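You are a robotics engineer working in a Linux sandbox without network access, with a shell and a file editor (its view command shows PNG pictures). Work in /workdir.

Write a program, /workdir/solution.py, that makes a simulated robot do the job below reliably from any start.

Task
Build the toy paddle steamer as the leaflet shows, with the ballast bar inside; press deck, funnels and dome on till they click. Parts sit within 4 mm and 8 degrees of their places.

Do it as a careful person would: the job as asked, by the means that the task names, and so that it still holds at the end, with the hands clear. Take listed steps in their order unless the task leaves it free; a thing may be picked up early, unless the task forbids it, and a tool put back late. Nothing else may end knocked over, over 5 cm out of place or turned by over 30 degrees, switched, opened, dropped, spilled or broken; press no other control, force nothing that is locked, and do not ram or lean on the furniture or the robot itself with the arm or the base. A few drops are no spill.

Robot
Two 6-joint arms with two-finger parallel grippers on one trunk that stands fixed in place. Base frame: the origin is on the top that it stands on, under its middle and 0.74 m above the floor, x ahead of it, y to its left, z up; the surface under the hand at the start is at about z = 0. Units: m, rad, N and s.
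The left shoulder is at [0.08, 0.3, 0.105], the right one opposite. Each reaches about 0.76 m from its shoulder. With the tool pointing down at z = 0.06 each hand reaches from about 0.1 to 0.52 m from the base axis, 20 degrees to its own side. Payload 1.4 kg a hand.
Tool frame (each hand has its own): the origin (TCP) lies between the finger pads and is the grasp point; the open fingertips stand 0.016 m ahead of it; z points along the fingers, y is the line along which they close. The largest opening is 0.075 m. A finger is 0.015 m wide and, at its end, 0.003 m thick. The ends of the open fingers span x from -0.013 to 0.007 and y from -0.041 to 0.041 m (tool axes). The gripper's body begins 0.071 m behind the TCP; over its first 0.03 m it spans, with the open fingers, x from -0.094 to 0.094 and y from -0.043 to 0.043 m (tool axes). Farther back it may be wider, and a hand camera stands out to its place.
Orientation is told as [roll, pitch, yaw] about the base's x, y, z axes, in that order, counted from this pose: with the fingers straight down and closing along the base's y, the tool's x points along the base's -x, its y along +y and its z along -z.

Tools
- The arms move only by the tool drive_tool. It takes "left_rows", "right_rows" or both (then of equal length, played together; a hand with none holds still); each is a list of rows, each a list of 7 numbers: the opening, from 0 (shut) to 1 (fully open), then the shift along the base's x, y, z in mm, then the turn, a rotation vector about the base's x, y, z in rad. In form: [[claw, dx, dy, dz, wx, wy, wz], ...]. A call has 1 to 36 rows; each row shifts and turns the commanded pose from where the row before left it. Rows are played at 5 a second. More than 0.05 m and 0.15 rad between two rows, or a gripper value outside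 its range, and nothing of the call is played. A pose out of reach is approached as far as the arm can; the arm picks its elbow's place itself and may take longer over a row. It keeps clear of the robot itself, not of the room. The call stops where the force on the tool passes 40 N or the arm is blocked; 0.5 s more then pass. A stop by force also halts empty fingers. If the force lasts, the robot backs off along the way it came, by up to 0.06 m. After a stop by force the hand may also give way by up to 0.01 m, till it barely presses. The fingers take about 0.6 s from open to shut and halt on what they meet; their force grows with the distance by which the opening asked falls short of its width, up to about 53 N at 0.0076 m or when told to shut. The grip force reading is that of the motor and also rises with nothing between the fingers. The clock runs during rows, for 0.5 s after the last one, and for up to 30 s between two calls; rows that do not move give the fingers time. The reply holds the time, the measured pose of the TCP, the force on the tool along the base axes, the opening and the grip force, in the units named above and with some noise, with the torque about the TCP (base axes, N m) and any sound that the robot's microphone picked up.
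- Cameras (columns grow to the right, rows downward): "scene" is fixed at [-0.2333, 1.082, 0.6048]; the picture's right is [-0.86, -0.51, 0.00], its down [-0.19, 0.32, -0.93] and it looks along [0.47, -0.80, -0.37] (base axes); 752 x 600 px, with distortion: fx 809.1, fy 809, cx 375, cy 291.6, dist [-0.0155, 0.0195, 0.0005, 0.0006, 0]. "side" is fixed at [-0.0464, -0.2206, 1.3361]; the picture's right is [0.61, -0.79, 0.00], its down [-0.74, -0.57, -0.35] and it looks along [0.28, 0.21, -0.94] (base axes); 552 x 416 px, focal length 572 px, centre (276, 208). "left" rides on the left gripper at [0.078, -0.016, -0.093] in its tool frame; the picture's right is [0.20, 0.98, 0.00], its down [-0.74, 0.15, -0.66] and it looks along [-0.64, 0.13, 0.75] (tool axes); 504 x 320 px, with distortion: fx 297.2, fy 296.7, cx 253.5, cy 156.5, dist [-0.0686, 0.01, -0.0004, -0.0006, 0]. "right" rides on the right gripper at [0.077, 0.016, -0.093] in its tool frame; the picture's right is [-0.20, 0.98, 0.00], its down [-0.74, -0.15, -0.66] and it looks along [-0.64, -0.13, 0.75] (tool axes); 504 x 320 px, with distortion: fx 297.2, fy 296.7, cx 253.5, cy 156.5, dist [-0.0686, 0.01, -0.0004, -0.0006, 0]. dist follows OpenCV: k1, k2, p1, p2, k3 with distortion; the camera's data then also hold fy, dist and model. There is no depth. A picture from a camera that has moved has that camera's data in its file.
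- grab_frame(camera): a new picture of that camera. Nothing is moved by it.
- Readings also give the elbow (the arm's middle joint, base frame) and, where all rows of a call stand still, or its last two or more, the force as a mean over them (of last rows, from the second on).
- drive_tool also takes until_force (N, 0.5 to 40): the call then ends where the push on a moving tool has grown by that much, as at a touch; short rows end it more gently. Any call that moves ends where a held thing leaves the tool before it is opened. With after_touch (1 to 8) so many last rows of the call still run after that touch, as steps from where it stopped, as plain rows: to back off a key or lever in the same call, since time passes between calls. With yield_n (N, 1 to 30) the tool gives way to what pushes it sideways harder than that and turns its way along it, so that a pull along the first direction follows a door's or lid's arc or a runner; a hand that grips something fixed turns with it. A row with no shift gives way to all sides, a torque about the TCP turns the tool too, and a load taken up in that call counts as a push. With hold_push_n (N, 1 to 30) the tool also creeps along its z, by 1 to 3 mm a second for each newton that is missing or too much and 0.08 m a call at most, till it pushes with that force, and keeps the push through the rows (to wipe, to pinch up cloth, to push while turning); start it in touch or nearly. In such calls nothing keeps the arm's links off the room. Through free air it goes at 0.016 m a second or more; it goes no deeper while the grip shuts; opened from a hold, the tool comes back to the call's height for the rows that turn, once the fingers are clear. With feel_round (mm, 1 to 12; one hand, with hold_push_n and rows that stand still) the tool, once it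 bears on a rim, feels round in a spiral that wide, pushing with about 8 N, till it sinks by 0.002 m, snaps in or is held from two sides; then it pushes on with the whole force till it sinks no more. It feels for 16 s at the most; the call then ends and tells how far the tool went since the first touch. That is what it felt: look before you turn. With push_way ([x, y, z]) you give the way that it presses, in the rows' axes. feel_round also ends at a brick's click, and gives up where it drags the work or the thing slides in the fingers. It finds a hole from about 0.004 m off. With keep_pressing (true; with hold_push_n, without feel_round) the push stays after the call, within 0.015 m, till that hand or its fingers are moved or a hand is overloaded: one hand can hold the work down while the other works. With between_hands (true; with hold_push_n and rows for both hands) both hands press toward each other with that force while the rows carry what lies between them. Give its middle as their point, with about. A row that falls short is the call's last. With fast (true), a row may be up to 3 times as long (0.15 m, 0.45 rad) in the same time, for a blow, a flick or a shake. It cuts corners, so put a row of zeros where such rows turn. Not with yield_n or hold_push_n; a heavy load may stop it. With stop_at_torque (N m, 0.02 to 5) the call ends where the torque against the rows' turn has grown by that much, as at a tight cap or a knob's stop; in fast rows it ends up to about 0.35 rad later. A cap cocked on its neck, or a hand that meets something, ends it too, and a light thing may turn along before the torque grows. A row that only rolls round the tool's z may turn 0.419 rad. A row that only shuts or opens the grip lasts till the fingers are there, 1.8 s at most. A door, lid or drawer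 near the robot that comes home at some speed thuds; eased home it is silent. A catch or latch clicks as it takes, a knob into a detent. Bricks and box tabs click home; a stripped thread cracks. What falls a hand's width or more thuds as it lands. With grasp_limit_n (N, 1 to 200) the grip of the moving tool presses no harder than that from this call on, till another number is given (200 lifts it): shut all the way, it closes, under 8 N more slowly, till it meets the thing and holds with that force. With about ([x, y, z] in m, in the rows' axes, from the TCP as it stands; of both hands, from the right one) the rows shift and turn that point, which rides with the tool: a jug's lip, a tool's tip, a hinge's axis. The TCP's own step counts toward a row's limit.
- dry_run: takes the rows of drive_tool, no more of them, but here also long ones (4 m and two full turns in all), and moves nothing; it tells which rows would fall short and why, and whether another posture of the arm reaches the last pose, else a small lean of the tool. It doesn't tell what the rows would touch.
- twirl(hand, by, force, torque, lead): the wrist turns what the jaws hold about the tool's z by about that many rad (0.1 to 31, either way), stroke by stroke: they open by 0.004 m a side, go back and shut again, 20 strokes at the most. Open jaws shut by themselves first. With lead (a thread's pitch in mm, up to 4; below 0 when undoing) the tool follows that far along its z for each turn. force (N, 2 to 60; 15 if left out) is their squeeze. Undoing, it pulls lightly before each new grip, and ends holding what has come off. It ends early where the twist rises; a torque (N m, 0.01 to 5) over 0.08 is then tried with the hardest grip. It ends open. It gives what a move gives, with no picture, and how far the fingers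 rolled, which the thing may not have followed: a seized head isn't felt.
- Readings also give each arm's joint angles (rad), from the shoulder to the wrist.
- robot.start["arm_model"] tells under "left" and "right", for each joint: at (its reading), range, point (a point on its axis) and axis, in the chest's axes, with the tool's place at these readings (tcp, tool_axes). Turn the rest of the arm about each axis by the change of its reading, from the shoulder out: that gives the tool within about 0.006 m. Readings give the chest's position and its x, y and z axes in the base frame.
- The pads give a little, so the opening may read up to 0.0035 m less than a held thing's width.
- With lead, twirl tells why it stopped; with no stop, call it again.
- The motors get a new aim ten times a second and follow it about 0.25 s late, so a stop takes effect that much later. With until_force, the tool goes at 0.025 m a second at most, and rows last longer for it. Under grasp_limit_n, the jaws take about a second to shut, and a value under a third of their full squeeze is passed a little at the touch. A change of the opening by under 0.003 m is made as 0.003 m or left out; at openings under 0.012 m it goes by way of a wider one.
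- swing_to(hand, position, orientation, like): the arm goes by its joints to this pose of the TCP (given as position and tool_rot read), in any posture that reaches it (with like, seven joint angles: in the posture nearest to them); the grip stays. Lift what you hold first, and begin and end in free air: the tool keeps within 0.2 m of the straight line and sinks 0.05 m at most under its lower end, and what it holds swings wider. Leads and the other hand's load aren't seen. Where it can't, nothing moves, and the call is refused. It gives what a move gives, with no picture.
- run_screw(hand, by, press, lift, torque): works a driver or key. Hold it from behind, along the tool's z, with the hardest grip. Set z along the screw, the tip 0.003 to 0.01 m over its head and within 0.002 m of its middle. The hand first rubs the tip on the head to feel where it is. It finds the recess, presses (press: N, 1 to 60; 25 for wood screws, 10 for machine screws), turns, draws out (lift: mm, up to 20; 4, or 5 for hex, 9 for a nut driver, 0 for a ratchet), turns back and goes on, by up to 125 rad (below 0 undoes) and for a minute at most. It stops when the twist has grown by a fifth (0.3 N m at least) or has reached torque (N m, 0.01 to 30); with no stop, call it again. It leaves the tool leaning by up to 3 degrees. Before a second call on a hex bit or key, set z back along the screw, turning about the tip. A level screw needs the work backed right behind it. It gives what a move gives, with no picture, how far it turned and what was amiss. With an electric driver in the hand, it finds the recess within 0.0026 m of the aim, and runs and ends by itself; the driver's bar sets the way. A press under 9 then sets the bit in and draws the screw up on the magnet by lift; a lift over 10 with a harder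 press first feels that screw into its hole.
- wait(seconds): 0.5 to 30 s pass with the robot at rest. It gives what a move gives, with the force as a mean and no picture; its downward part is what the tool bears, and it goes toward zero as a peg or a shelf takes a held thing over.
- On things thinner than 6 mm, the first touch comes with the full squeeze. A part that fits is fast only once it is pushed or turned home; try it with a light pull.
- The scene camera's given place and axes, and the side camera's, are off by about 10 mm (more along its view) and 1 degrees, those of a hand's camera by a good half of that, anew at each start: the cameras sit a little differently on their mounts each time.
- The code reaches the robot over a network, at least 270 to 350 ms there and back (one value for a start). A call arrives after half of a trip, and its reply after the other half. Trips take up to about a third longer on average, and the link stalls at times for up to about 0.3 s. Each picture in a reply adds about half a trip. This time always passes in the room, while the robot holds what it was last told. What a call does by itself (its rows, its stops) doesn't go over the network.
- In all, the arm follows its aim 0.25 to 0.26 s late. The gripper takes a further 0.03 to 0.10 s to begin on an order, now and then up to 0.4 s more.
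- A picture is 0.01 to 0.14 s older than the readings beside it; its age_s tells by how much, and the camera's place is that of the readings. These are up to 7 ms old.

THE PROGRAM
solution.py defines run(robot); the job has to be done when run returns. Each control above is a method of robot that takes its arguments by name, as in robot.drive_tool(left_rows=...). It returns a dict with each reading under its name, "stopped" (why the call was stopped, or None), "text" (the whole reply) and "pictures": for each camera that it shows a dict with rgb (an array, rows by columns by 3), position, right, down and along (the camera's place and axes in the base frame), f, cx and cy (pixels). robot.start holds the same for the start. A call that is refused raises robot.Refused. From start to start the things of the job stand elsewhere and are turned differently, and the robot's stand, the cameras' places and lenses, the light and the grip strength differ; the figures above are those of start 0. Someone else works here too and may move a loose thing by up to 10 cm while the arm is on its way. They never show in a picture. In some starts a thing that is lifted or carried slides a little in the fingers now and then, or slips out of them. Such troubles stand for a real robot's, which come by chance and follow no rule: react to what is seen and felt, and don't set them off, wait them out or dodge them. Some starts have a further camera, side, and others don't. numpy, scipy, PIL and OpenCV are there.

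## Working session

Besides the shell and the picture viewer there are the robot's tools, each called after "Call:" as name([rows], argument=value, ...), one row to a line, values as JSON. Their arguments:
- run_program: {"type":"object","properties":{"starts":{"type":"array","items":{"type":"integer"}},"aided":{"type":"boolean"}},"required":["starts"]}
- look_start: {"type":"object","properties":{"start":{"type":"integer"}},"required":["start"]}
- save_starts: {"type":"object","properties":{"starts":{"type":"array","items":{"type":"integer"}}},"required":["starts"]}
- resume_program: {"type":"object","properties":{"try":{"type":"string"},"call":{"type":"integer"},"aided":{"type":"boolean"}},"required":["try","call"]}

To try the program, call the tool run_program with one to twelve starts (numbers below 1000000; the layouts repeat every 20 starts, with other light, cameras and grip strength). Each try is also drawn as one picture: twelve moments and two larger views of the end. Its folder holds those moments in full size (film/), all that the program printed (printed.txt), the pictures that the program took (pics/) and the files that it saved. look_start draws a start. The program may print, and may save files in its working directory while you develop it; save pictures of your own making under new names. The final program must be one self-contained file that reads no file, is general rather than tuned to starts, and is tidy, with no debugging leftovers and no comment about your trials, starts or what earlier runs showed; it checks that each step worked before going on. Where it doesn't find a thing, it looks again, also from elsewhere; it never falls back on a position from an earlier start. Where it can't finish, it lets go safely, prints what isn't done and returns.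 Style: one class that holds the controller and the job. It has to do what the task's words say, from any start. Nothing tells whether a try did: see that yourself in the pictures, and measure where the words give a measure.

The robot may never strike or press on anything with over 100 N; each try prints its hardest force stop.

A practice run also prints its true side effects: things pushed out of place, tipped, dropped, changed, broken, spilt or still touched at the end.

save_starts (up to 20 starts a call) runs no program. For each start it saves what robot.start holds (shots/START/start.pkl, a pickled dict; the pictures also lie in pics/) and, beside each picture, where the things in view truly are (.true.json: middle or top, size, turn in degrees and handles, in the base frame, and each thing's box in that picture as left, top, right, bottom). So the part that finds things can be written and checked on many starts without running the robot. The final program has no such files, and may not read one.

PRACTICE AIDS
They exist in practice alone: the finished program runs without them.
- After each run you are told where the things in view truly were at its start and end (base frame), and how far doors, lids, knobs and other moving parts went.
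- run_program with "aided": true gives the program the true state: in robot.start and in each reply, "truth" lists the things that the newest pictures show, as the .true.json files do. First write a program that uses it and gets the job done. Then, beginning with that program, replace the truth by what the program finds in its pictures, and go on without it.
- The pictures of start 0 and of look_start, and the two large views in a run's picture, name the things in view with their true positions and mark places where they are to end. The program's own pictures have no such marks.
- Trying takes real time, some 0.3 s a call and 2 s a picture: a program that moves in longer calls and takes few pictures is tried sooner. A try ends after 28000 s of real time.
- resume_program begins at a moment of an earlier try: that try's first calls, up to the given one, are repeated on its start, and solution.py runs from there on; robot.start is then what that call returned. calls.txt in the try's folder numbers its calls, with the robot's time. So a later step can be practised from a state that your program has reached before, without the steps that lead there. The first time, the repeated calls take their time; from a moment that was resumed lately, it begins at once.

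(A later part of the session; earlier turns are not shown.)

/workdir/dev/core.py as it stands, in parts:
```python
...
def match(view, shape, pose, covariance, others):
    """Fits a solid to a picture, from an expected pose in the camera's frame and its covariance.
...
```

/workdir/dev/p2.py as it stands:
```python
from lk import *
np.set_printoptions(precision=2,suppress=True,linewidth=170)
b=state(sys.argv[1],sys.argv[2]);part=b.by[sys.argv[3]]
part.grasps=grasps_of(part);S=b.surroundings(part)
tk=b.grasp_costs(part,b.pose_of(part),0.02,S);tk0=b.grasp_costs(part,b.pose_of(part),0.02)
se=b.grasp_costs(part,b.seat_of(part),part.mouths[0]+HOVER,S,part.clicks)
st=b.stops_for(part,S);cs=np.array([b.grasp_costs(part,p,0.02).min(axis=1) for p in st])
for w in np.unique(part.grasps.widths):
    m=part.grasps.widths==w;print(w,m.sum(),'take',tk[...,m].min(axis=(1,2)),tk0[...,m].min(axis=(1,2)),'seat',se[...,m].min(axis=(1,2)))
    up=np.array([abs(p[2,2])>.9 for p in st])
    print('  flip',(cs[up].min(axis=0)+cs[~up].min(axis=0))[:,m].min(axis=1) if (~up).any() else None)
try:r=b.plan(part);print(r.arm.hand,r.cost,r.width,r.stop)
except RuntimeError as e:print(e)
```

Call:
run_program(starts=[40,41,42,43,44,46,47,48,49,50,52,56], aided=true)

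```text
start 40: the program ran to its end; ended at 2070 s after 842 calls; force stops 0; side effects: none; picture: runs/021_start40/film.png
truly, at the start (base frame, m): ballast bar middle [0.252, 0.201, 0.017], turned -133.0 degrees; paddle wheel middle [0.27, 0.279, 0.036], turned -90.0 degrees; toy cabin middle [0.376, 0.301, 0.023], turned -105.0 degrees; cabin roof middle [0.465, -0.12, 0.03], turned -90.0 degrees; toy wheelhouse middle [0.195, -0.141, 0.024], turned 127.0 degrees; toy lifebuoy middle [0.218, -0.215, 0.014], turned -42.0 degrees; toy barrel middle [0.424, -0.235, 0.022], turned 51.0 degrees; toy deck middle [0.465, 0.315, 0.04], turned -90.0 degrees; toy funnel middle [0.456, 0.179, 0.02], turned 143.0 degrees; toy funnel middle [0.433, 0.114, 0.02], turned 11.0 degrees; wheelhouse dome middle [0.513, -0.241, 0.018], turned 46.0 degrees; grey work board middle [0.365, 0.08, 0.02], turned -90.0 degrees; toy hull middle [0.345, 0.081, 0.037], turned -90.0 degrees; paddle steamer leaflet middle [0.615, 0.093, 0.133], turned -90.0 degrees; yellow t-shirt middle [0.324, 0.614, 0.032], its own corners (two of the hem, then the upper outer ends) [[0.235, 0.606, 0.002], [0.309, 0.619, 0.001], [0.368, 0.516, 0.001], [0.265, 0.69, 0.001]], the middle of its top edge [0.411, 0.591, 0.002], 22% lying open
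truly, at the end (base frame, m): ballast bar middle [0.315, 0.113, 0.023], turned -109.0 degrees; paddle wheel middle [0.357, 0.23, 0.043], turned -108.0 degrees; toy cabin middle [0.314, 0.108, 0.063], turned -108.0 degrees; cabin roof middle [0.314, 0.107, 0.088], turned -108.0 degrees; toy wheelhouse middle [0.176, -0.086, 0.019], turned 96.0 degrees; toy lifebuoy middle [0.337, 0.179, 0.054], turned 105.0 degrees; toy barrel middle [0.292, 0.042, 0.062], turned -20.0 degrees; toy mast middle [0.275, -0.11, 0.049], turned -90.0 degrees; toy deck middle [0.316, 0.113, 0.068], turned -108.0 degrees; toy funnel middle [0.283, 0.397, 0.031], turned 146.0 degrees; toy funnel middle [0.434, 0.117, 0.02], turned 80.0 degrees; wheelhouse dome middle [0.513, -0.241, 0.018], turned 46.0 degrees; yellow t-shirt middle [0.324, 0.614, 0.032], its own corners (two of the hem, then the upper outer ends) [[0.235, 0.606, 0.002], [0.309, 0.619, 0.001], [0.368, 0.516, 0.001], [0.265, 0.69, 0.001]], the middle of its top edge [0.411, 0.591, 0.002], 22% lying open; toy hull middle [0.314, 0.107, 0.037], turned -108.0 degrees; grey work board middle [0.365, 0.08, 0.02], turned -90.0 degrees
Mishap: the left arm stopped: out of reach
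Mishap: the boat is not where it was
Mishap: the boat is not where it was
Mishap: the right arm stopped: stopped in row 8 (right hand): the held thing left the tool; the commanded pose is now the measured one
Mishap: the boat is not where it was
Mishap: the boat is not where it was
Mishap: something is in the way of the left hand
Mishap: the boat is nowhere to be seen
Mishap: the boat is nowhere to be seen
Mishap: the boat is nowhere to be seen
Mishap: the boat is nowhere to be seen
Mishap: the boat is nowhere to be seen
Mishap: the boat is nowhere to be seen
Mishap: the boat is nowhere to be seen
Mishap: the boat is nowhere to be seen
Mishap: the boat is nowhere to be seen
Mishap: the boat is nowhere to be seen
Not on, or not heard to click: rear funnel, front funnel, wheelhouse, dome, mast
calls 842 real 4796 cpu 242 sim 2070.0 MB 336

start 41: the program ran to its end; ended at 2785 s after 1173 calls; force stops 0; side effects: none; picture: runs/021_start41/film.png
truly, at the start (base frame, m): ballast bar middle [0.411, 0.377, 0.017], turned 155.0 degrees; paddle wheel middle [0.22, 0.329, 0.036], turned -90.0 degrees; toy cabin middle [0.189, 0.443, 0.023], turned 118.0 degrees; cabin roof middle [0.415, -0.07, 0.03], turned -90.0 degrees; toy wheelhouse middle [0.284, -0.193, 0.028], turned 83.0 degrees; toy lifebuoy middle [0.152, -0.229, 0.01], turned 20.0 degrees; toy barrel middle [0.342, -0.203, 0.022], turned 156.0 degrees; toy mast middle [0.225, -0.06, 0.049], turned -90.0 degrees; toy deck middle [0.454, 0.451, 0.04], turned 175.0 degrees; toy funnel middle [0.397, 0.026, 0.02], turned 37.0 degrees; toy funnel middle [0.437, 0.145, 0.02], turned -95.0 degrees; wheelhouse dome middle [0.461, -0.237, 0.016], turned 97.0 degrees; grey work board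 middle [0.315, 0.13, 0.02], turned -90.0 degrees; toy hull middle [0.295, 0.131, 0.037], turned -90.0 degrees; paddle steamer leaflet middle [0.573, 0.107, 0.133], turned -90.0 degrees; yellow t-shirt middle [0.274, 0.664, 0.032], its own corners (two of the hem, then the upper outer ends) [[0.185, 0.656, 0.002], [0.259, 0.669, 0.001], [0.318, 0.566, 0.001], [0.215, 0.74, 0.001]], the middle of its top edge [0.361, 0.641, 0.002], 22% lying open
truly, at the end (base frame, m): ballast bar middle [0.297, 0.144, 0.023], turned 88.0 degrees; paddle wheel middle [0.301, 0.268, 0.043], turned 88.0 degrees; toy cabin middle [0.296, 0.138, 0.063], turned -91.0 degrees; cabin roof middle [0.297, 0.138, 0.088], turned -90.0 degrees; toy wheelhouse middle [0.347, -0.193, 0.025], turned -160.0 degrees; toy lifebuoy middle [0.299, 0.212, 0.054], turned 101.0 degrees; toy barrel middle [0.294, 0.069, 0.062], turned 4.0 degrees; toy mast middle [0.225, -0.06, 0.049], turned -90.0 degrees; toy deck middle [0.297, 0.143, 0.068], turned -92.0 degrees; toy funnel middle [0.298, 0.177, 0.108], turned 44.0 degrees; toy funnel middle [0.297, 0.137, 0.108], turned -146.0 degrees; wheelhouse dome middle [0.462, -0.238, 0.016], turned 97.0 degrees; yellow t-shirt middle [0.274, 0.664, 0.032], its own corners (two of the hem, then the upper outer ends) [[0.185, 0.656, 0.002], [0.259, 0.669, 0.001], [0.318, 0.566, 0.001], [0.215, 0.74, 0.001]], the middle of its top edge [0.361, 0.641, 0.002], 22% lying open; toy hull middle [0.297, 0.138, 0.037], turned -92.0 degrees; grey work board middle [0.315, 0.13, 0.02], turned -90.0 degrees
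Mishap: the lifebuoy has shifted in the fingers
Mishap: the boat is not where it was
Mishap: the cabin has shifted in the fingers
Mishap: the left arm stopped: stopped in row 4 (left hand): the held thing left the tool; the commanded pose is now the measured one
Mishap: something is in the way of the right hand
Mishap: something is in the way of the right hand
Mishap: something is in the way of the right hand
Mishap: something is in the way of the right hand
Mishap: something is in the way of the right hand
Mishap: something is in the way of the right hand
Mishap: something is in the way of the right hand
Mishap: something is in the way of the right hand
Mishap: something is in the way of the right hand
Mishap: something is in the way of the right hand
Mishap: something is in the way of the right hand
Not on, or not heard to click: wheelhouse, dome, mast
calls 1173 real 5672 cpu 244 sim 2784.6 MB 328

start 42: the program ran to its end; ended at 2182 s after 928 calls; force stops 0; side effects: none; picture: runs/021_start42/film.png
truly, at the start (base frame, m): ballast bar middle [0.179, 0.142, 0.017], turned -93.0 degrees; paddle wheel middle [0.22, 0.229, 0.036], turned -90.0 degrees; toy cabin middle [0.295, 0.363, 0.023], turned 83.0 degrees; cabin roof middle [0.415, -0.17, 0.03], turned -90.0 degrees; toy wheelhouse middle [0.181, -0.259, 0.028], turned -105.0 degrees; toy lifebuoy middle [0.339, -0.333, 0.013], turned -91.0 degrees; toy barrel middle [0.45, -0.307, 0.022], turned -155.0 degrees; toy mast middle [0.225, -0.16, 0.049], turned -90.0 degrees; toy deck middle [0.395, 0.239, 0.04], turned 96.0 degrees; toy funnel middle [0.409, -0.031, 0.02], turned 7.0 degrees; toy funnel middle [0.282, -0.144, 0.02], turned -175.0 degrees; wheelhouse dome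 middle [0.256, -0.277, 0.018], turned 149.0 degrees; grey work board middle [0.315, 0.03, 0.02], turned -90.0 degrees; paddle steamer leaflet middle [0.565, 0.03, 0.133], turned -90.0 degrees; yellow t-shirt middle [0.274, 0.564, 0.032], its own corners (two of the hem, then the upper outer ends) [[0.185, 0.556, 0.002], [0.259, 0.569, 0.001], [0.318, 0.466, 0.001], [0.215, 0.64, 0.001]], the middle of its top edge [0.361, 0.541, 0.002], 22% lying open; toy hull middle [0.295, 0.031, 0.037], turned -90.0 degrees
truly, at the end (base frame, m): ballast bar middle [0.299, 0.045, 0.023], turned -91.0 degrees; paddle wheel middle [0.3, 0.17, 0.043], turned -90.0 degrees; toy cabin middle [0.3, 0.041, 0.063], turned -90.0 degrees; cabin roof middle [0.3, 0.041, 0.088], turned -90.0 degrees; toy wheelhouse middle [0.301, 0.005, 0.105], turned -179.0 degrees; toy lifebuoy middle [0.3, 0.115, 0.054], turned 103.0 degrees; toy barrel middle [0.3, -0.028, 0.062], turned -80.0 degrees; toy mast middle [0.299, -0.072, 0.087], turned -91.0 degrees; toy deck middle [0.3, 0.046, 0.068], turned -90.0 degrees; toy funnel middle [0.3, 0.08, 0.108], turned -44.0 degrees; toy funnel middle [0.3, 0.04, 0.108], turned -141.0 degrees; wheelhouse dome middle [0.301, 0.005, 0.125], turned 134.0 degrees; yellow t-shirt middle [0.274, 0.564, 0.032], its own corners (two of the hem, then the upper outer ends) [[0.185, 0.556, 0.002], [0.259, 0.569, 0.001], [0.318, 0.466, 0.001], [0.215, 0.64, 0.001]], the middle of its top edge [0.361, 0.541, 0.002], 22% lying open
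Mishap: the boat is not where it was
Mishap: the boat is not where it was
Mishap: no hand can get at the roof
Mishap: no hand can get at the roof
Mishap: no hand can get at the roof
Mishap: no hand can get at the roof
Mishap: no hand can get at the roof
Mishap: no hand can get at the roof
Mishap: the boat is not where it was
The steamer is built.
calls 928 real 4704 cpu 248 sim 2181.8 MB 330

start 43: the program ran to its end; ended at 3198 s after 1775 calls; force stops 0; side effects: none; picture: runs/021_start43/film.png
truly, at the start (base frame, m): ballast bar middle [0.312, 0.344, 0.016], turned 25.0 degrees; paddle wheel middle [0.22, 0.179, 0.036], turned -90.0 degrees; toy cabin middle [0.315, 0.25, 0.023], turned -90.0 degrees; cabin roof middle [0.415, -0.22, 0.03], turned -90.0 degrees; toy wheelhouse middle [0.166, -0.291, 0.028], turned 31.0 degrees; toy barrel middle [0.162, -0.409, 0.01], turned 173.0 degrees; toy mast middle [0.225, -0.21, 0.049], turned -90.0 degrees; toy deck middle [0.415, 0.215, 0.04], turned -90.0 degrees; toy funnel middle [0.359, 0.009, 0.02], turned 88.0 degrees; toy funnel middle [0.403, 0.022, 0.02], turned -28.0 degrees; wheelhouse dome middle [0.471, -0.33, 0.016], turned 110.0 degrees; yellow t-shirt middle [0.274, 0.514, 0.032], its own corners (two of the hem, then the upper outer ends) [[0.185, 0.506, 0.002], [0.259, 0.519, 0.001], [0.318, 0.416, 0.001], [0.215, 0.59, 0.001]], the middle of its top edge [0.361, 0.491, 0.002], 22% lying open; toy hull middle [0.295, -0.019, 0.037], turned -90.0 degrees; grey work board middle [0.315, -0.02, 0.02], turned -90.0 degrees; paddle steamer leaflet middle [0.565, -0.02, 0.133], turned -90.0 degrees
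truly, at the end (base frame, m): ballast bar middle [0.293, -0.008, 0.023], turned -89.0 degrees; paddle wheel middle [0.289, 0.116, 0.043], turned -89.0 degrees; toy cabin middle [0.315, 0.25, 0.023], turned -90.0 degrees; cabin roof middle [0.415, -0.22, 0.03], turned -90.0 degrees; toy wheelhouse middle [0.166, -0.291, 0.028], turned 31.0 degrees; toy lifebuoy middle [0.291, 0.06, 0.054], turned -103.0 degrees; toy barrel middle [0.412, 0.253, 0.02], turned -179.0 degrees; toy mast middle [0.225, -0.21, 0.049], turned -90.0 degrees; toy deck middle [0.293, -0.008, 0.068], turned -89.0 degrees; toy funnel middle [0.362, 0.009, 0.02], turned 1.0 degrees; toy funnel middle [0.405, 0.024, 0.02], turned 48.0 degrees; wheelhouse dome middle [0.473, -0.33, 0.015], turned 109.0 degrees; yellow t-shirt middle [0.274, 0.514, 0.032], its own corners (two of the hem, then the upper outer ends) [[0.185, 0.506, 0.002], [0.259, 0.519, 0.001], [0.318, 0.416, 0.001], [0.215, 0.59, 0.001]], the middle of its top edge [0.361, 0.491, 0.002], 22% lying open
Mishap: the barrel does not go into its place
Mishap: the barrel does not go into its place
Mishap: the barrel does not go into its place
Mishap: the barrel does not go into its place
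Mishap: the barrel does not go into its place
Mishap: the barrel does not go into its place
Mishap: the barrel does not go into its place
Not on, or not heard to click: barrel, cabin, roof, rear funnel, front funnel, wheelhouse, dome, mast
calls 1775 real 7945 cpu 411 sim 3197.5 MB 334

start 44: the program ran to its end; ended at 1887 s after 702 calls; force stops 0; side effects: none; picture: runs/021_start44/film.png
truly, at the start (base frame, m): ballast bar middle [0.206, 0.197, 0.017], turned -105.0 degrees; paddle wheel middle [0.22, 0.279, 0.036], turned -90.0 degrees; toy cabin middle [0.275, 0.382, 0.023], turned 85.0 degrees; cabin roof middle [0.415, -0.12, 0.03], turned -90.0 degrees; toy wheelhouse middle [0.197, -0.247, 0.028], turned 178.0 degrees; toy lifebuoy middle [0.258, -0.295, 0.01], turned -159.0 degrees; toy barrel middle [0.151, -0.232, 0.013], turned 31.0 degrees; toy mast middle [0.225, -0.11, 0.049], turned -90.0 degrees; toy deck middle [0.415, 0.315, 0.04], turned -90.0 degrees; toy funnel middle [0.371, -0.208, 0.02], turned -144.0 degrees; toy funnel middle [0.387, -0.03, 0.02], turned -161.0 degrees; wheelhouse dome middle [0.474, -0.262, 0.015], turned 51.0 degrees; paddle steamer leaflet middle [0.569, 0.191, 0.133], turned -91.0 degrees; grey work board middle [0.315, 0.08, 0.02], turned -90.0 degrees; toy hull middle [0.295, 0.081, 0.037], turned -90.0 degrees; yellow t-shirt middle [0.274, 0.614, 0.032], its own corners (two of the hem, then the upper outer ends) [[0.185, 0.606, 0.002], [0.259, 0.619, 0.001], [0.318, 0.516, 0.001], [0.215, 0.69, 0.001]], the middle of its top edge [0.361, 0.591, 0.002], 22% lying open
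truly, at the end (base frame, m): ballast bar middle [0.291, 0.089, 0.023], turned 89.0 degrees; paddle wheel middle [0.292, 0.213, 0.043], turned -90.0 degrees; toy cabin middle [0.291, 0.084, 0.063], turned -90.0 degrees; cabin roof middle [0.415, -0.121, 0.03], turned -90.0 degrees; toy wheelhouse middle [0.21, -0.25, 0.028], turned 160.0 degrees; toy lifebuoy middle [0.292, 0.158, 0.054], turned -20.0 degrees; toy barrel middle [0.292, 0.015, 0.062], turned 114.0 degrees; toy mast middle [0.225, -0.11, 0.049], turned -90.0 degrees; toy deck middle [0.292, 0.089, 0.068], turned -90.0 degrees; toy funnel middle [0.369, -0.206, 0.02], turned 141.0 degrees; toy funnel middle [0.386, -0.028, 0.02], turned 123.0 degrees; wheelhouse dome middle [0.474, -0.262, 0.015], turned 51.0 degrees; yellow t-shirt middle [0.274, 0.614, 0.032], its own corners (two of the hem, then the upper outer ends) [[0.185, 0.606, 0.002], [0.259, 0.619, 0.001], [0.318, 0.516, 0.001], [0.215, 0.69, 0.001]], the middle of its top edge [0.361, 0.591, 0.002], 22% lying open; paddle steamer leaflet middle [0.569, 0.191, 0.133], turned -91.0 degrees; grey work board middle [0.315, 0.08, 0.02], turned -90.0 degrees; toy hull middle [0.292, 0.083, 0.037], turned -90.0 degrees
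Mishap: the right arm stopped: out of reach
Mishap: the right arm stopped: out of reach
Mishap: the right arm stopped: out of reach
Mishap: the boat is not where it was
Mishap: the boat is not where it was
Mishap: no hand can get at the roof
Mishap: no hand can get at the roof
Mishap: no hand can get at the roof
Mishap: no hand can get at the roof
Mishap: no hand can get at the roof
Mishap: no hand can get at the roof
Mishap: no hand can get at the roof
Mishap: no hand can get at the roof
Mishap: no hand can get at the roof
Mishap: no hand can get at the roof
Not on, or not heard to click: roof, rear funnel, front funnel, wheelhouse, dome, mast
calls 702 real 3649 cpu 234 sim 1886.8 MB 335

start 46: the program ran to its end; ended at 1971 s after 672 calls; force stops 0; side effects: none; picture: runs/021_start46/film.png
truly, at the start (base frame, m): ballast bar middle [0.423, 0.18, 0.017], turned 98.0 degrees; paddle wheel middle [0.22, 0.179, 0.036], turned -90.0 degrees; toy cabin middle [0.148, 0.295, 0.02], turned 99.0 degrees; cabin roof middle [0.415, -0.22, 0.03], turned -90.0 degrees; toy wheelhouse middle [0.434, -0.403, 0.023], turned -104.0 degrees; toy lifebuoy middle [0.179, -0.354, 0.014], turned -147.0 degrees; toy barrel middle [0.176, 0.066, 0.022], turned -75.0 degrees; toy mast middle [0.225, -0.21, 0.049], turned -90.0 degrees; toy deck middle [0.332, 0.279, 0.04], turned 112.0 degrees; toy funnel middle [0.369, 0.073, 0.02], turned 53.0 degrees; toy funnel middle [0.364, -0.104, 0.02], turned -97.0 degrees; wheelhouse dome middle [0.322, -0.376, 0.018], turned 167.0 degrees; yellow t-shirt middle [0.274, 0.514, 0.032], its own corners (two of the hem, then the upper outer ends) [[0.185, 0.506, 0.002], [0.259, 0.519, 0.001], [0.318, 0.416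, 0.001], [0.215, 0.59, 0.001]], the middle of its top edge [0.361, 0.491, 0.002], 22% lying open; toy hull middle [0.295, -0.019, 0.037], turned -90.0 degrees; grey work board middle [0.315, -0.02, 0.02], turned -90.0 degrees; paddle steamer leaflet middle [0.565, -0.02, 0.133], turned -90.0 degrees
truly, at the end (base frame, m): ballast bar middle [0.292, -0.01, 0.023], turned -90.0 degrees; paddle wheel middle [0.291, 0.114, 0.043], turned -89.0 degrees; toy cabin middle [0.148, 0.295, 0.02], turned 99.0 degrees; cabin roof middle [0.415, -0.22, 0.03], turned -90.0 degrees; toy wheelhouse middle [0.434, -0.403, 0.023], turned -104.0 degrees; toy lifebuoy middle [0.292, 0.059, 0.054], turned -41.0 degrees; toy barrel middle [0.291, -0.085, 0.062], turned 105.0 degrees; toy mast middle [0.225, -0.21, 0.049], turned -90.0 degrees; toy deck middle [0.292, -0.011, 0.068], turned -90.0 degrees; toy funnel middle [0.367, 0.075, 0.02], turned 127.0 degrees; toy funnel middle [0.362, -0.104, 0.02], turned -170.0 degrees; wheelhouse dome middle [0.322, -0.376, 0.018], turned 167.0 degrees; yellow t-shirt middle [0.274, 0.514, 0.032], its own corners (two of the hem, then the upper outer ends) [[0.185, 0.506, 0.002], [0.259, 0.519, 0.001], [0.318, 0.416, 0.001], [0.215, 0.59, 0.001]], the middle of its top edge [0.361, 0.491, 0.002], 22% lying open
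Mishap: the left arm stopped: stopped in row 10 (left hand): the held thing left the tool; the commanded pose is now the measured one
Mishap: the right arm stopped: out of reach
Mishap: the deck has shifted in the fingers
Mishap: the deck has shifted in the fingers
Mishap: no hand can get at the cabin
Mishap: no hand can get at the cabin
Mishap: no hand can get at the cabin
Mishap: no hand can get at the cabin
Mishap: no hand can get at the cabin
Mishap: no hand can get at the cabin
Mishap: no hand can get at the cabin
Mishap: no hand can get at the cabin
Mishap: no hand can get at the cabin
Mishap: no hand can get at the cabin
Mishap: no hand can get at the cabin
Mishap: no hand can get at the cabin
Not on, or not heard to click: cabin, roof, rear funnel, front funnel, wheelhouse, dome, mast
calls 672 real 3784 cpu 257 sim 1970.6 MB 335

start 47: the program ran to its end; ended at 1770 s after 675 calls; force stops 0; side effects: none; picture: runs/021_start47/film.png
truly, at the start (base frame, m): ballast bar middle [0.195, 0.387, 0.01], turned 99.0 degrees; paddle wheel middle [0.27, 0.229, 0.036], turned -90.0 degrees; toy cabin middle [0.474, 0.26, 0.023], turned 99.0 degrees; cabin roof middle [0.465, -0.17, 0.03], turned -90.0 degrees; toy wheelhouse middle [0.195, -0.179, 0.023], turned -169.0 degrees; toy lifebuoy middle [0.379, -0.338, 0.011], turned -13.0 degrees; toy barrel middle [0.292, -0.299, 0.022], turned 124.0 degrees; toy mast middle [0.275, -0.16, 0.049], turned -90.0 degrees; toy deck middle [0.201, 0.096, 0.038], turned -46.0 degrees; toy funnel middle [0.464, -0.02, 0.02], turned 169.0 degrees; toy funnel middle [0.334, -0.264, 0.02], turned -63.0 degrees; wheelhouse dome middle [0.503, -0.298, 0.018], turned 5.0 degrees; grey work board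 middle [0.365, 0.03, 0.02], turned -90.0 degrees; yellow t-shirt middle [0.324, 0.564, 0.032], its own corners (two of the hem, then the upper outer ends) [[0.235, 0.556, 0.002], [0.309, 0.569, 0.001], [0.368, 0.466, 0.001], [0.265, 0.64, 0.001]], the middle of its top edge [0.411, 0.541, 0.002], 22% lying open; toy hull middle [0.345, 0.031, 0.037], turned -90.0 degrees; paddle steamer leaflet middle [0.624, -0.035, 0.133], turned -90.0 degrees
truly, at the end (base frame, m): ballast bar middle [0.341, 0.04, 0.023], turned -90.0 degrees; paddle wheel middle [0.337, 0.165, 0.043], turned 91.0 degrees; toy cabin middle [0.341, 0.035, 0.063], turned -89.0 degrees; cabin roof middle [0.463, -0.172, 0.03], turned -90.0 degrees; toy wheelhouse middle [0.195, -0.179, 0.023], turned -169.0 degrees; toy lifebuoy middle [0.339, 0.109, 0.054], turned 120.0 degrees; toy barrel middle [0.342, -0.034, 0.062], turned 170.0 degrees; toy mast middle [0.275, -0.16, 0.049], turned -90.0 degrees; toy deck middle [0.341, 0.04, 0.068], turned -89.0 degrees; toy funnel middle [0.461, -0.021, 0.02], turned -164.0 degrees; toy funnel middle [0.332, -0.265, 0.02], turned -131.0 degrees; wheelhouse dome middle [0.503, -0.298, 0.018], turned 5.0 degrees; yellow t-shirt middle [0.324, 0.564, 0.032], its own corners (two of the hem, then the upper outer ends) [[0.235, 0.556, 0.002], [0.309, 0.569, 0.001], [0.368, 0.466, 0.001], [0.265, 0.64, 0.001]], the middle of its top edge [0.411, 0.541, 0.002], 22% lying open
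Mishap: the boat is not where it was
Mishap: the boat is not where it was
Mishap: the boat is not where it was
Mishap: no hand can get at the roof
Mishap: no hand can get at the roof
Mishap: no hand can get at the roof
Mishap: no hand can get at the roof
Mishap: no hand can get at the roof
Mishap: no hand can get at the roof
Mishap: no hand can get at the roof
Mishap: no hand can get at the roof
Mishap: no hand can get at the roof
Mishap: no hand can get at the roof
Not on, or not heard to click: roof, rear funnel, front funnel, wheelhouse, dome, mast
calls 675 real 3641 cpu 191 sim 1769.5 MB 340

start 48: the program ran to its end; ended at 1696 s after 723 calls; force stops 0; side effects: none; picture: runs/021_start48/film.png
truly, at the start (base frame, m): ballast bar middle [0.216, 0.323, 0.017], turned -69.0 degrees; paddle wheel middle [0.22, 0.179, 0.036], turned -90.0 degrees; toy cabin middle [0.324, 0.224, 0.023], turned 107.0 degrees; cabin roof middle [0.415, -0.22, 0.03], turned -90.0 degrees; toy wheelhouse middle [0.349, -0.361, 0.028], turned 158.0 degrees; toy lifebuoy middle [0.212, -0.375, 0.014], turned 59.0 degrees; toy barrel middle [0.258, -0.262, 0.022], turned -54.0 degrees; toy mast middle [0.225, -0.21, 0.049], turned -90.0 degrees; toy deck middle [0.434, 0.312, 0.04], turned -98.0 degrees; toy funnel middle [0.425, -0.034, 0.02], turned -172.0 degrees; toy funnel middle [0.416, -0.116, 0.02], turned -23.0 degrees; wheelhouse dome middle [0.426, -0.386, 0.016], turned -156.0 degrees; yellow t-shirt middle [0.274, 0.514, 0.032], its own corners (two of the hem, then the upper outer ends) [[0.185, 0.506, 0.002], [0.259, 0.519, 0.001], [0.318, 0.416, 0.001], [0.215, 0.59, 0.001]], the middle of its top edge [0.361, 0.491, 0.002], 22%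 lying open; toy hull middle [0.295, -0.019, 0.037], turned -90.0 degrees; paddle steamer leaflet middle [0.57, -0.039, 0.133], turned -90.0 degrees; grey work board middle [0.315, -0.02, 0.02], turned -90.0 degrees
truly, at the end (base frame, m): ballast bar middle [0.293, -0.012, 0.023], turned 90.0 degrees; paddle wheel middle [0.292, 0.112, 0.043], turned -90.0 degrees; toy cabin middle [0.294, -0.017, 0.063], turned -89.0 degrees; cabin roof middle [0.294, -0.017, 0.088], turned -89.0 degrees; toy wheelhouse middle [0.295, -0.053, 0.105], turned -179.0 degrees; toy lifebuoy middle [0.294, 0.057, 0.054], turned -2.0 degrees; toy barrel middle [0.294, -0.086, 0.062], turned 96.0 degrees; toy mast middle [0.294, -0.13, 0.087], turned 149.0 degrees; toy deck middle [0.294, -0.012, 0.068], turned -90.0 degrees; toy funnel middle [0.294, 0.022, 0.108], turned 60.0 degrees; toy funnel middle [0.294, -0.018, 0.108], turned -60.0 degrees; wheelhouse dome middle [0.295, -0.053, 0.125], turned -3.0 degrees; yellow t-shirt middle [0.274, 0.514, 0.032], its own corners (two of the hem, then the upper outer ends) [[0.185, 0.506, 0.002], [0.259, 0.519, 0.001], [0.318, 0.416, 0.001], [0.215, 0.59, 0.001]], the middle of its top edge [0.361, 0.491, 0.002], 22% lying open
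Mishap: the boat is not where it was
Mishap: the boat is not where it was
The steamer is built.
calls 723 real 4015 cpu 178 sim 1695.4 MB 327

start 49: the program ran to its end; ended at 1835 s after 692 calls; force stops 0; side effects: none; picture: runs/021_start49/film.png
truly, at the start (base frame, m): ballast bar middle [0.232, 0.13, 0.017], turned 19.0 degrees; paddle wheel middle [0.27, 0.229, 0.036], turned -90.0 degrees; toy cabin middle [0.311, 0.341, 0.023], turned 51.0 degrees; cabin roof middle [0.465, -0.17, 0.03], turned -90.0 degrees; toy wheelhouse middle [0.533, -0.33, 0.024], turned 38.0 degrees; toy lifebuoy middle [0.207, -0.339, 0.01], turned 18.0 degrees; toy barrel middle [0.232, -0.226, 0.022], turned -141.0 degrees; toy mast middle [0.275, -0.16, 0.049], turned -90.0 degrees; toy deck middle [0.438, 0.258, 0.04], turned 81.0 degrees; toy funnel middle [0.555, -0.227, 0.011], turned 103.0 degrees; toy funnel middle [0.454, -0.018, 0.02], turned -133.0 degrees; wheelhouse dome middle [0.285, -0.281, 0.018], turned -32.0 degrees; grey work board middle [0.365, 0.03, 0.02], turned -90.0 degrees; yellow t-shirt middle [0.324, 0.564, 0.032], its own corners (two of the hem, then the upper outer ends) [[0.235, 0.556, 0.002], [0.309, 0.569, 0.001], [0.368, 0.466, 0.001], [0.265, 0.64, 0.001]], the middle of its top edge [0.411, 0.541, 0.002], 22% lying open; toy hull middle [0.345, 0.031, 0.037], turned -90.0 degrees; paddle steamer leaflet middle [0.615, 0.03, 0.133], turned -90.0 degrees
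truly, at the end (base frame, m): ballast bar middle [0.344, 0.04, 0.023], turned -90.0 degrees; paddle wheel middle [0.343, 0.165, 0.043], turned -89.0 degrees; toy cabin middle [0.344, 0.036, 0.063], turned -90.0 degrees; cabin roof middle [0.465, -0.173, 0.03], turned -91.0 degrees; toy wheelhouse middle [0.534, -0.33, 0.024], turned 38.0 degrees; toy lifebuoy middle [0.343, 0.109, 0.054], turned 152.0 degrees; toy barrel middle [0.345, -0.034, 0.062], turned -155.0 degrees; toy mast middle [0.274, -0.158, 0.049], turned -84.0 degrees; toy deck middle [0.344, 0.041, 0.068], turned -90.0 degrees; toy funnel middle [0.555, -0.227, 0.011], turned 103.0 degrees; toy funnel middle [0.452, -0.016, 0.02], turned 147.0 degrees; wheelhouse dome middle [0.286, -0.281, 0.018], turned -32.0 degrees; yellow t-shirt middle [0.324, 0.564, 0.032], its own corners (two of the hem, then the upper outer ends) [[0.235, 0.556, 0.002], [0.309, 0.569, 0.001], [0.368, 0.466, 0.001], [0.265, 0.64, 0.001]], the middle of its top edge [0.411, 0.541, 0.002], 22% lying open
Mishap: the deck is not where it was
Mishap: the boat is not where it was
Mishap: the boat is not where it was
Mishap: no hand can get at the roof
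Mishap: no hand can get at the roof
Mishap: no hand can get at the roof
Mishap: no hand can get at the roof
Mishap: no hand can get at the roof
Mishap: no hand can get at the roof
Mishap: no hand can get at the roof
Mishap: no hand can get at the roof
Mishap: no hand can get at the roof
Mishap: no hand can get at the roof
Not on, or not heard to click: roof, rear funnel, front funnel, wheelhouse, dome, mast
calls 692 real 3611 cpu 227 sim 1835.2 MB 336

start 50: the program ran to its end; ended at 2509 s after 957 calls; force stops 0; side effects: none; picture: runs/021_start50/film.png
truly, at the start (base frame, m): ballast bar middle [0.236, 0.444, 0.017], turned -80.0 degrees; paddle wheel middle [0.27, 0.329, 0.036], turned -90.0 degrees; toy cabin middle [0.339, 0.444, 0.023], turned 89.0 degrees; cabin roof middle [0.465, -0.07, 0.03], turned -90.0 degrees; toy wheelhouse middle [0.32, -0.177, 0.028], turned -138.0 degrees; toy lifebuoy middle [0.211, -0.241, 0.01], turned -94.0 degrees; toy barrel middle [0.204, -0.172, 0.013], turned -84.0 degrees; toy mast middle [0.275, -0.06, 0.049], turned -90.0 degrees; toy deck middle [0.48, 0.434, 0.04], turned -166.0 degrees; toy funnel middle [0.323, -0.067, 0.02], turned 135.0 degrees; toy funnel middle [0.479, 0.021, 0.02], turned 148.0 degrees; wheelhouse dome middle [0.461, -0.241, 0.015], turned 70.0 degrees; grey work board middle [0.365, 0.13, 0.02], turned -90.0 degrees; toy hull middle [0.345, 0.131, 0.037], turned -90.0 degrees; paddle steamer leaflet middle [0.619, 0.109, 0.133], turned -91.0 degrees; yellow t-shirt middle [0.324, 0.664, 0.032], its own corners (two of the hem, then the upper outer ends) [[0.235, 0.656, 0.002], [0.309, 0.669, 0.001], [0.368, 0.566, 0.001], [0.265, 0.74, 0.001]], the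 middle of its top edge [0.411, 0.641, 0.002], 22% lying open
truly, at the end (base frame, m): ballast bar middle [0.342, 0.142, 0.023], turned -90.0 degrees; paddle wheel middle [0.34, 0.267, 0.043], turned -89.0 degrees; toy cabin middle [0.339, 0.444, 0.023], turned 89.0 degrees; cabin roof middle [0.465, -0.07, 0.03], turned -90.0 degrees; toy wheelhouse middle [0.321, -0.177, 0.028], turned -139.0 degrees; toy lifebuoy middle [0.342, 0.212, 0.054], turned 52.0 degrees; toy barrel middle [0.256, -0.109, 0.022], turned 79.0 degrees; toy mast middle [0.276, -0.06, 0.049], turned -90.0 degrees; toy deck middle [0.343, 0.143, 0.068], turned -90.0 degrees; toy funnel middle [0.321, -0.067, 0.02], turned 178.0 degrees; toy funnel middle [0.477, 0.02, 0.02], turned -159.0 degrees; wheelhouse dome middle [0.461, -0.242, 0.014], turned 69.0 degrees; yellow t-shirt middle [0.324, 0.664, 0.032], its own corners (two of the hem, then the upper outer ends) [[0.235, 0.656, 0.002], [0.309, 0.669, 0.001], [0.368, 0.566, 0.001], [0.265, 0.74, 0.001]], the middle of its top edge [0.411, 0.641, 0.002], 22% lying open; toy hull middle [0.343, 0.137, 0.037], turned -89.0 degrees; grey work board middle [0.366, 0.13, 0.02], turned -90.0 degrees
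Mishap: the left arm stopped: stopped in row 10 (left hand): the held thing left the tool; the commanded pose is now the measured one
Mishap: something is in the way of the right hand
Mishap: something is in the way of the right hand
Mishap: something is in the way of the right hand
Mishap: something is in the way of the right hand
Mishap: something is in the way of the right hand
Mishap: something is in the way of the right hand
Mishap: something is in the way of the right hand
Mishap: something is in the way of the right hand
Mishap: something is in the way of the right hand
Mishap: something is in the way of the right hand
Mishap: something is in the way of the right hand
Mishap: something is in the way of the right hand
Mishap: something is in the way of the right hand
Mishap: something is in the way of the right hand
Not on, or not heard to click: barrel, cabin, roof, rear funnel, front funnel, wheelhouse, dome, mast
calls 957 real 5532 cpu 283 sim 2509.2 MB 335

start 52: the program ran to its end; ended at 1605 s after 622 calls; force stops 0; side effects: none; picture: runs/021_start52/film.png
truly, at the start (base frame, m): ballast bar middle [0.235, 0.349, 0.017], turned -70.0 degrees; paddle wheel middle [0.22, 0.229, 0.036], turned -90.0 degrees; toy cabin middle [0.315, 0.3, 0.023], turned -90.0 degrees; cabin roof middle [0.415, -0.17, 0.03], turned -90.0 degrees; toy wheelhouse middle [0.274, -0.306, 0.028], turned -87.0 degrees; toy lifebuoy middle [0.15, -0.223, 0.01], turned 148.0 degrees; toy barrel middle [0.232, -0.031, 0.022], turned -92.0 degrees; toy mast middle [0.225, -0.16, 0.049], turned -90.0 degrees; toy deck middle [0.474, 0.333, 0.039], turned -41.0 degrees; toy funnel middle [0.387, 0.051, 0.02], turned -40.0 degrees; toy funnel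 middle [0.282, -0.243, 0.02], turned 55.0 degrees; wheelhouse dome middle [0.166, -0.297, 0.018], turned 75.0 degrees; grey work board middle [0.315, 0.03, 0.02], turned -90.0 degrees; yellow t-shirt middle [0.274, 0.564, 0.032], its own corners (two of the hem, then the upper outer ends) [[0.185, 0.556, 0.002], [0.259, 0.569, 0.001], [0.318, 0.466, 0.001], [0.215, 0.64, 0.001]], the middle of its top edge [0.361, 0.541, 0.002], 22% lying open; paddle steamer leaflet middle [0.565, 0.03, 0.133], turned -90.0 degrees; toy hull middle [0.295, 0.031, 0.037], turned -90.0 degrees
truly, at the end (base frame, m): ballast bar middle [0.302, 0.04, 0.023], turned 89.0 degrees; paddle wheel middle [0.305, 0.164, 0.043], turned -91.0 degrees; toy cabin middle [0.302, 0.035, 0.063], turned -92.0 degrees; cabin roof middle [0.413, -0.17, 0.03], turned -89.0 degrees; toy wheelhouse middle [0.274, -0.306, 0.028], turned -88.0 degrees; toy lifebuoy middle [0.304, 0.109, 0.054], turned -106.0 degrees; toy barrel middle [0.3, -0.035, 0.062], turned 71.0 degrees; toy mast middle [0.226, -0.162, 0.049], turned -85.0 degrees; toy deck middle [0.302, 0.04, 0.068], turned -92.0 degrees; toy funnel middle [0.389, 0.053, 0.02], turned 47.0 degrees; toy funnel middle [0.28, -0.241, 0.02], turned 126.0 degrees; wheelhouse dome middle [0.166, -0.297, 0.018], turned 75.0 degrees; yellow t-shirt middle [0.274, 0.564, 0.032], its own corners (two of the hem, then the upper outer ends) [[0.185, 0.556, 0.002], [0.259, 0.569, 0.001], [0.318, 0.466, 0.001], [0.215, 0.64, 0.001]], the middle of its top edge [0.361, 0.541, 0.002], 22% lying open
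Mishap: the boat is not where it was
Mishap: the boat is not where it was
Mishap: no hand can get at the roof
Mishap: no hand can get at the roof
Mishap: no hand can get at the roof
Mishap: no hand can get at the roof
Mishap: no hand can get at the roof
Mishap: no hand can get at the roof
Mishap: no hand can get at the roof
Mishap: no hand can get at the roof
Mishap: no hand can get at the roof
Mishap: no hand can get at the roof
Not on, or not heard to click: roof, rear funnel, front funnel, wheelhouse, dome, mast
calls 622 real 3146 cpu 210 sim 1605.3 MB 336

start 56: the program ran to its end; ended at 1760 s after 770 calls; force stops 0; side effects: none; picture: runs/021_start56/film.png
truly, at the start (base frame, m): ballast bar middle [0.304, 0.427, 0.017], turned 84.0 degrees; paddle wheel middle [0.27, 0.329, 0.036], turned -90.0 degrees; toy cabin middle [0.365, 0.4, 0.023], turned -90.0 degrees; cabin roof middle [0.465, -0.07, 0.03], turned -90.0 degrees; toy wheelhouse middle [0.2, -0.067, 0.024], turned -54.0 degrees; toy lifebuoy middle [0.212, -0.131, 0.013], turned -74.0 degrees; toy barrel middle [0.252, -0.187, 0.022], turned -88.0 degrees; toy mast middle [0.275, -0.06, 0.049], turned -90.0 degrees; toy deck middle [0.511, 0.413, 0.04], turned 6.0 degrees; toy funnel middle [0.385, -0.102, 0.02], turned 160.0 degrees; toy funnel middle [0.415, 0.033, 0.02], turned -49.0 degrees; wheelhouse dome middle [0.371, -0.189, 0.018], turned -35.0 degrees; grey work board middle [0.365, 0.13, 0.02], turned -90.0 degrees; toy hull middle [0.345, 0.131, 0.037], turned -90.0 degrees; paddle steamer leaflet middle [0.626, 0.127, 0.133], turned -90.0 degrees; yellow t-shirt middle [0.324, 0.664, 0.032], its own corners (two of the hem, then the upper outer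 ends) [[0.235, 0.656, 0.002], [0.309, 0.669, 0.001], [0.368, 0.566, 0.001], [0.265, 0.74, 0.001]], the middle of its top edge [0.411, 0.641, 0.002], 22% lying open
truly, at the end (base frame, m): ballast bar middle [0.341, 0.144, 0.023], turned -90.0 degrees; paddle wheel middle [0.339, 0.269, 0.043], turned 91.0 degrees; toy cabin middle [0.341, 0.14, 0.063], turned -89.0 degrees; cabin roof middle [0.341, 0.14, 0.088], turned -90.0 degrees; toy wheelhouse middle [0.341, 0.104, 0.105], turned -90.0 degrees; toy lifebuoy middle [0.339, 0.214, 0.054], turned -9.0 degrees; toy barrel middle [0.342, 0.071, 0.062], turned -79.0 degrees; toy mast middle [0.343, 0.027, 0.087], turned 120.0 degrees; toy deck middle [0.341, 0.145, 0.068], turned -89.0 degrees; toy funnel middle [0.341, 0.179, 0.108], turned -173.0 degrees; toy funnel middle [0.341, 0.139, 0.108], turned -45.0 degrees; wheelhouse dome middle [0.341, 0.104, 0.125], turned -126.0 degrees; yellow t-shirt middle [0.324, 0.664, 0.032], its own corners (two of the hem, then the upper outer ends) [[0.235, 0.656, 0.002], [0.309, 0.669, 0.001], [0.368, 0.566, 0.001], [0.265, 0.74, 0.001]], the middle of its top edge [0.411, 0.641, 0.002], 22% lying open; toy hull middle [0.341, 0.14, 0.037], turned -89.0 degrees; grey work board middle [0.365, 0.13, 0.02], turned -90.0 degrees
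Mishap: the boat is not where it was
Mishap: the boat is not where it was
The steamer is built.
calls 770 real 4210 cpu 175 sim 1759.7 MB 335
```

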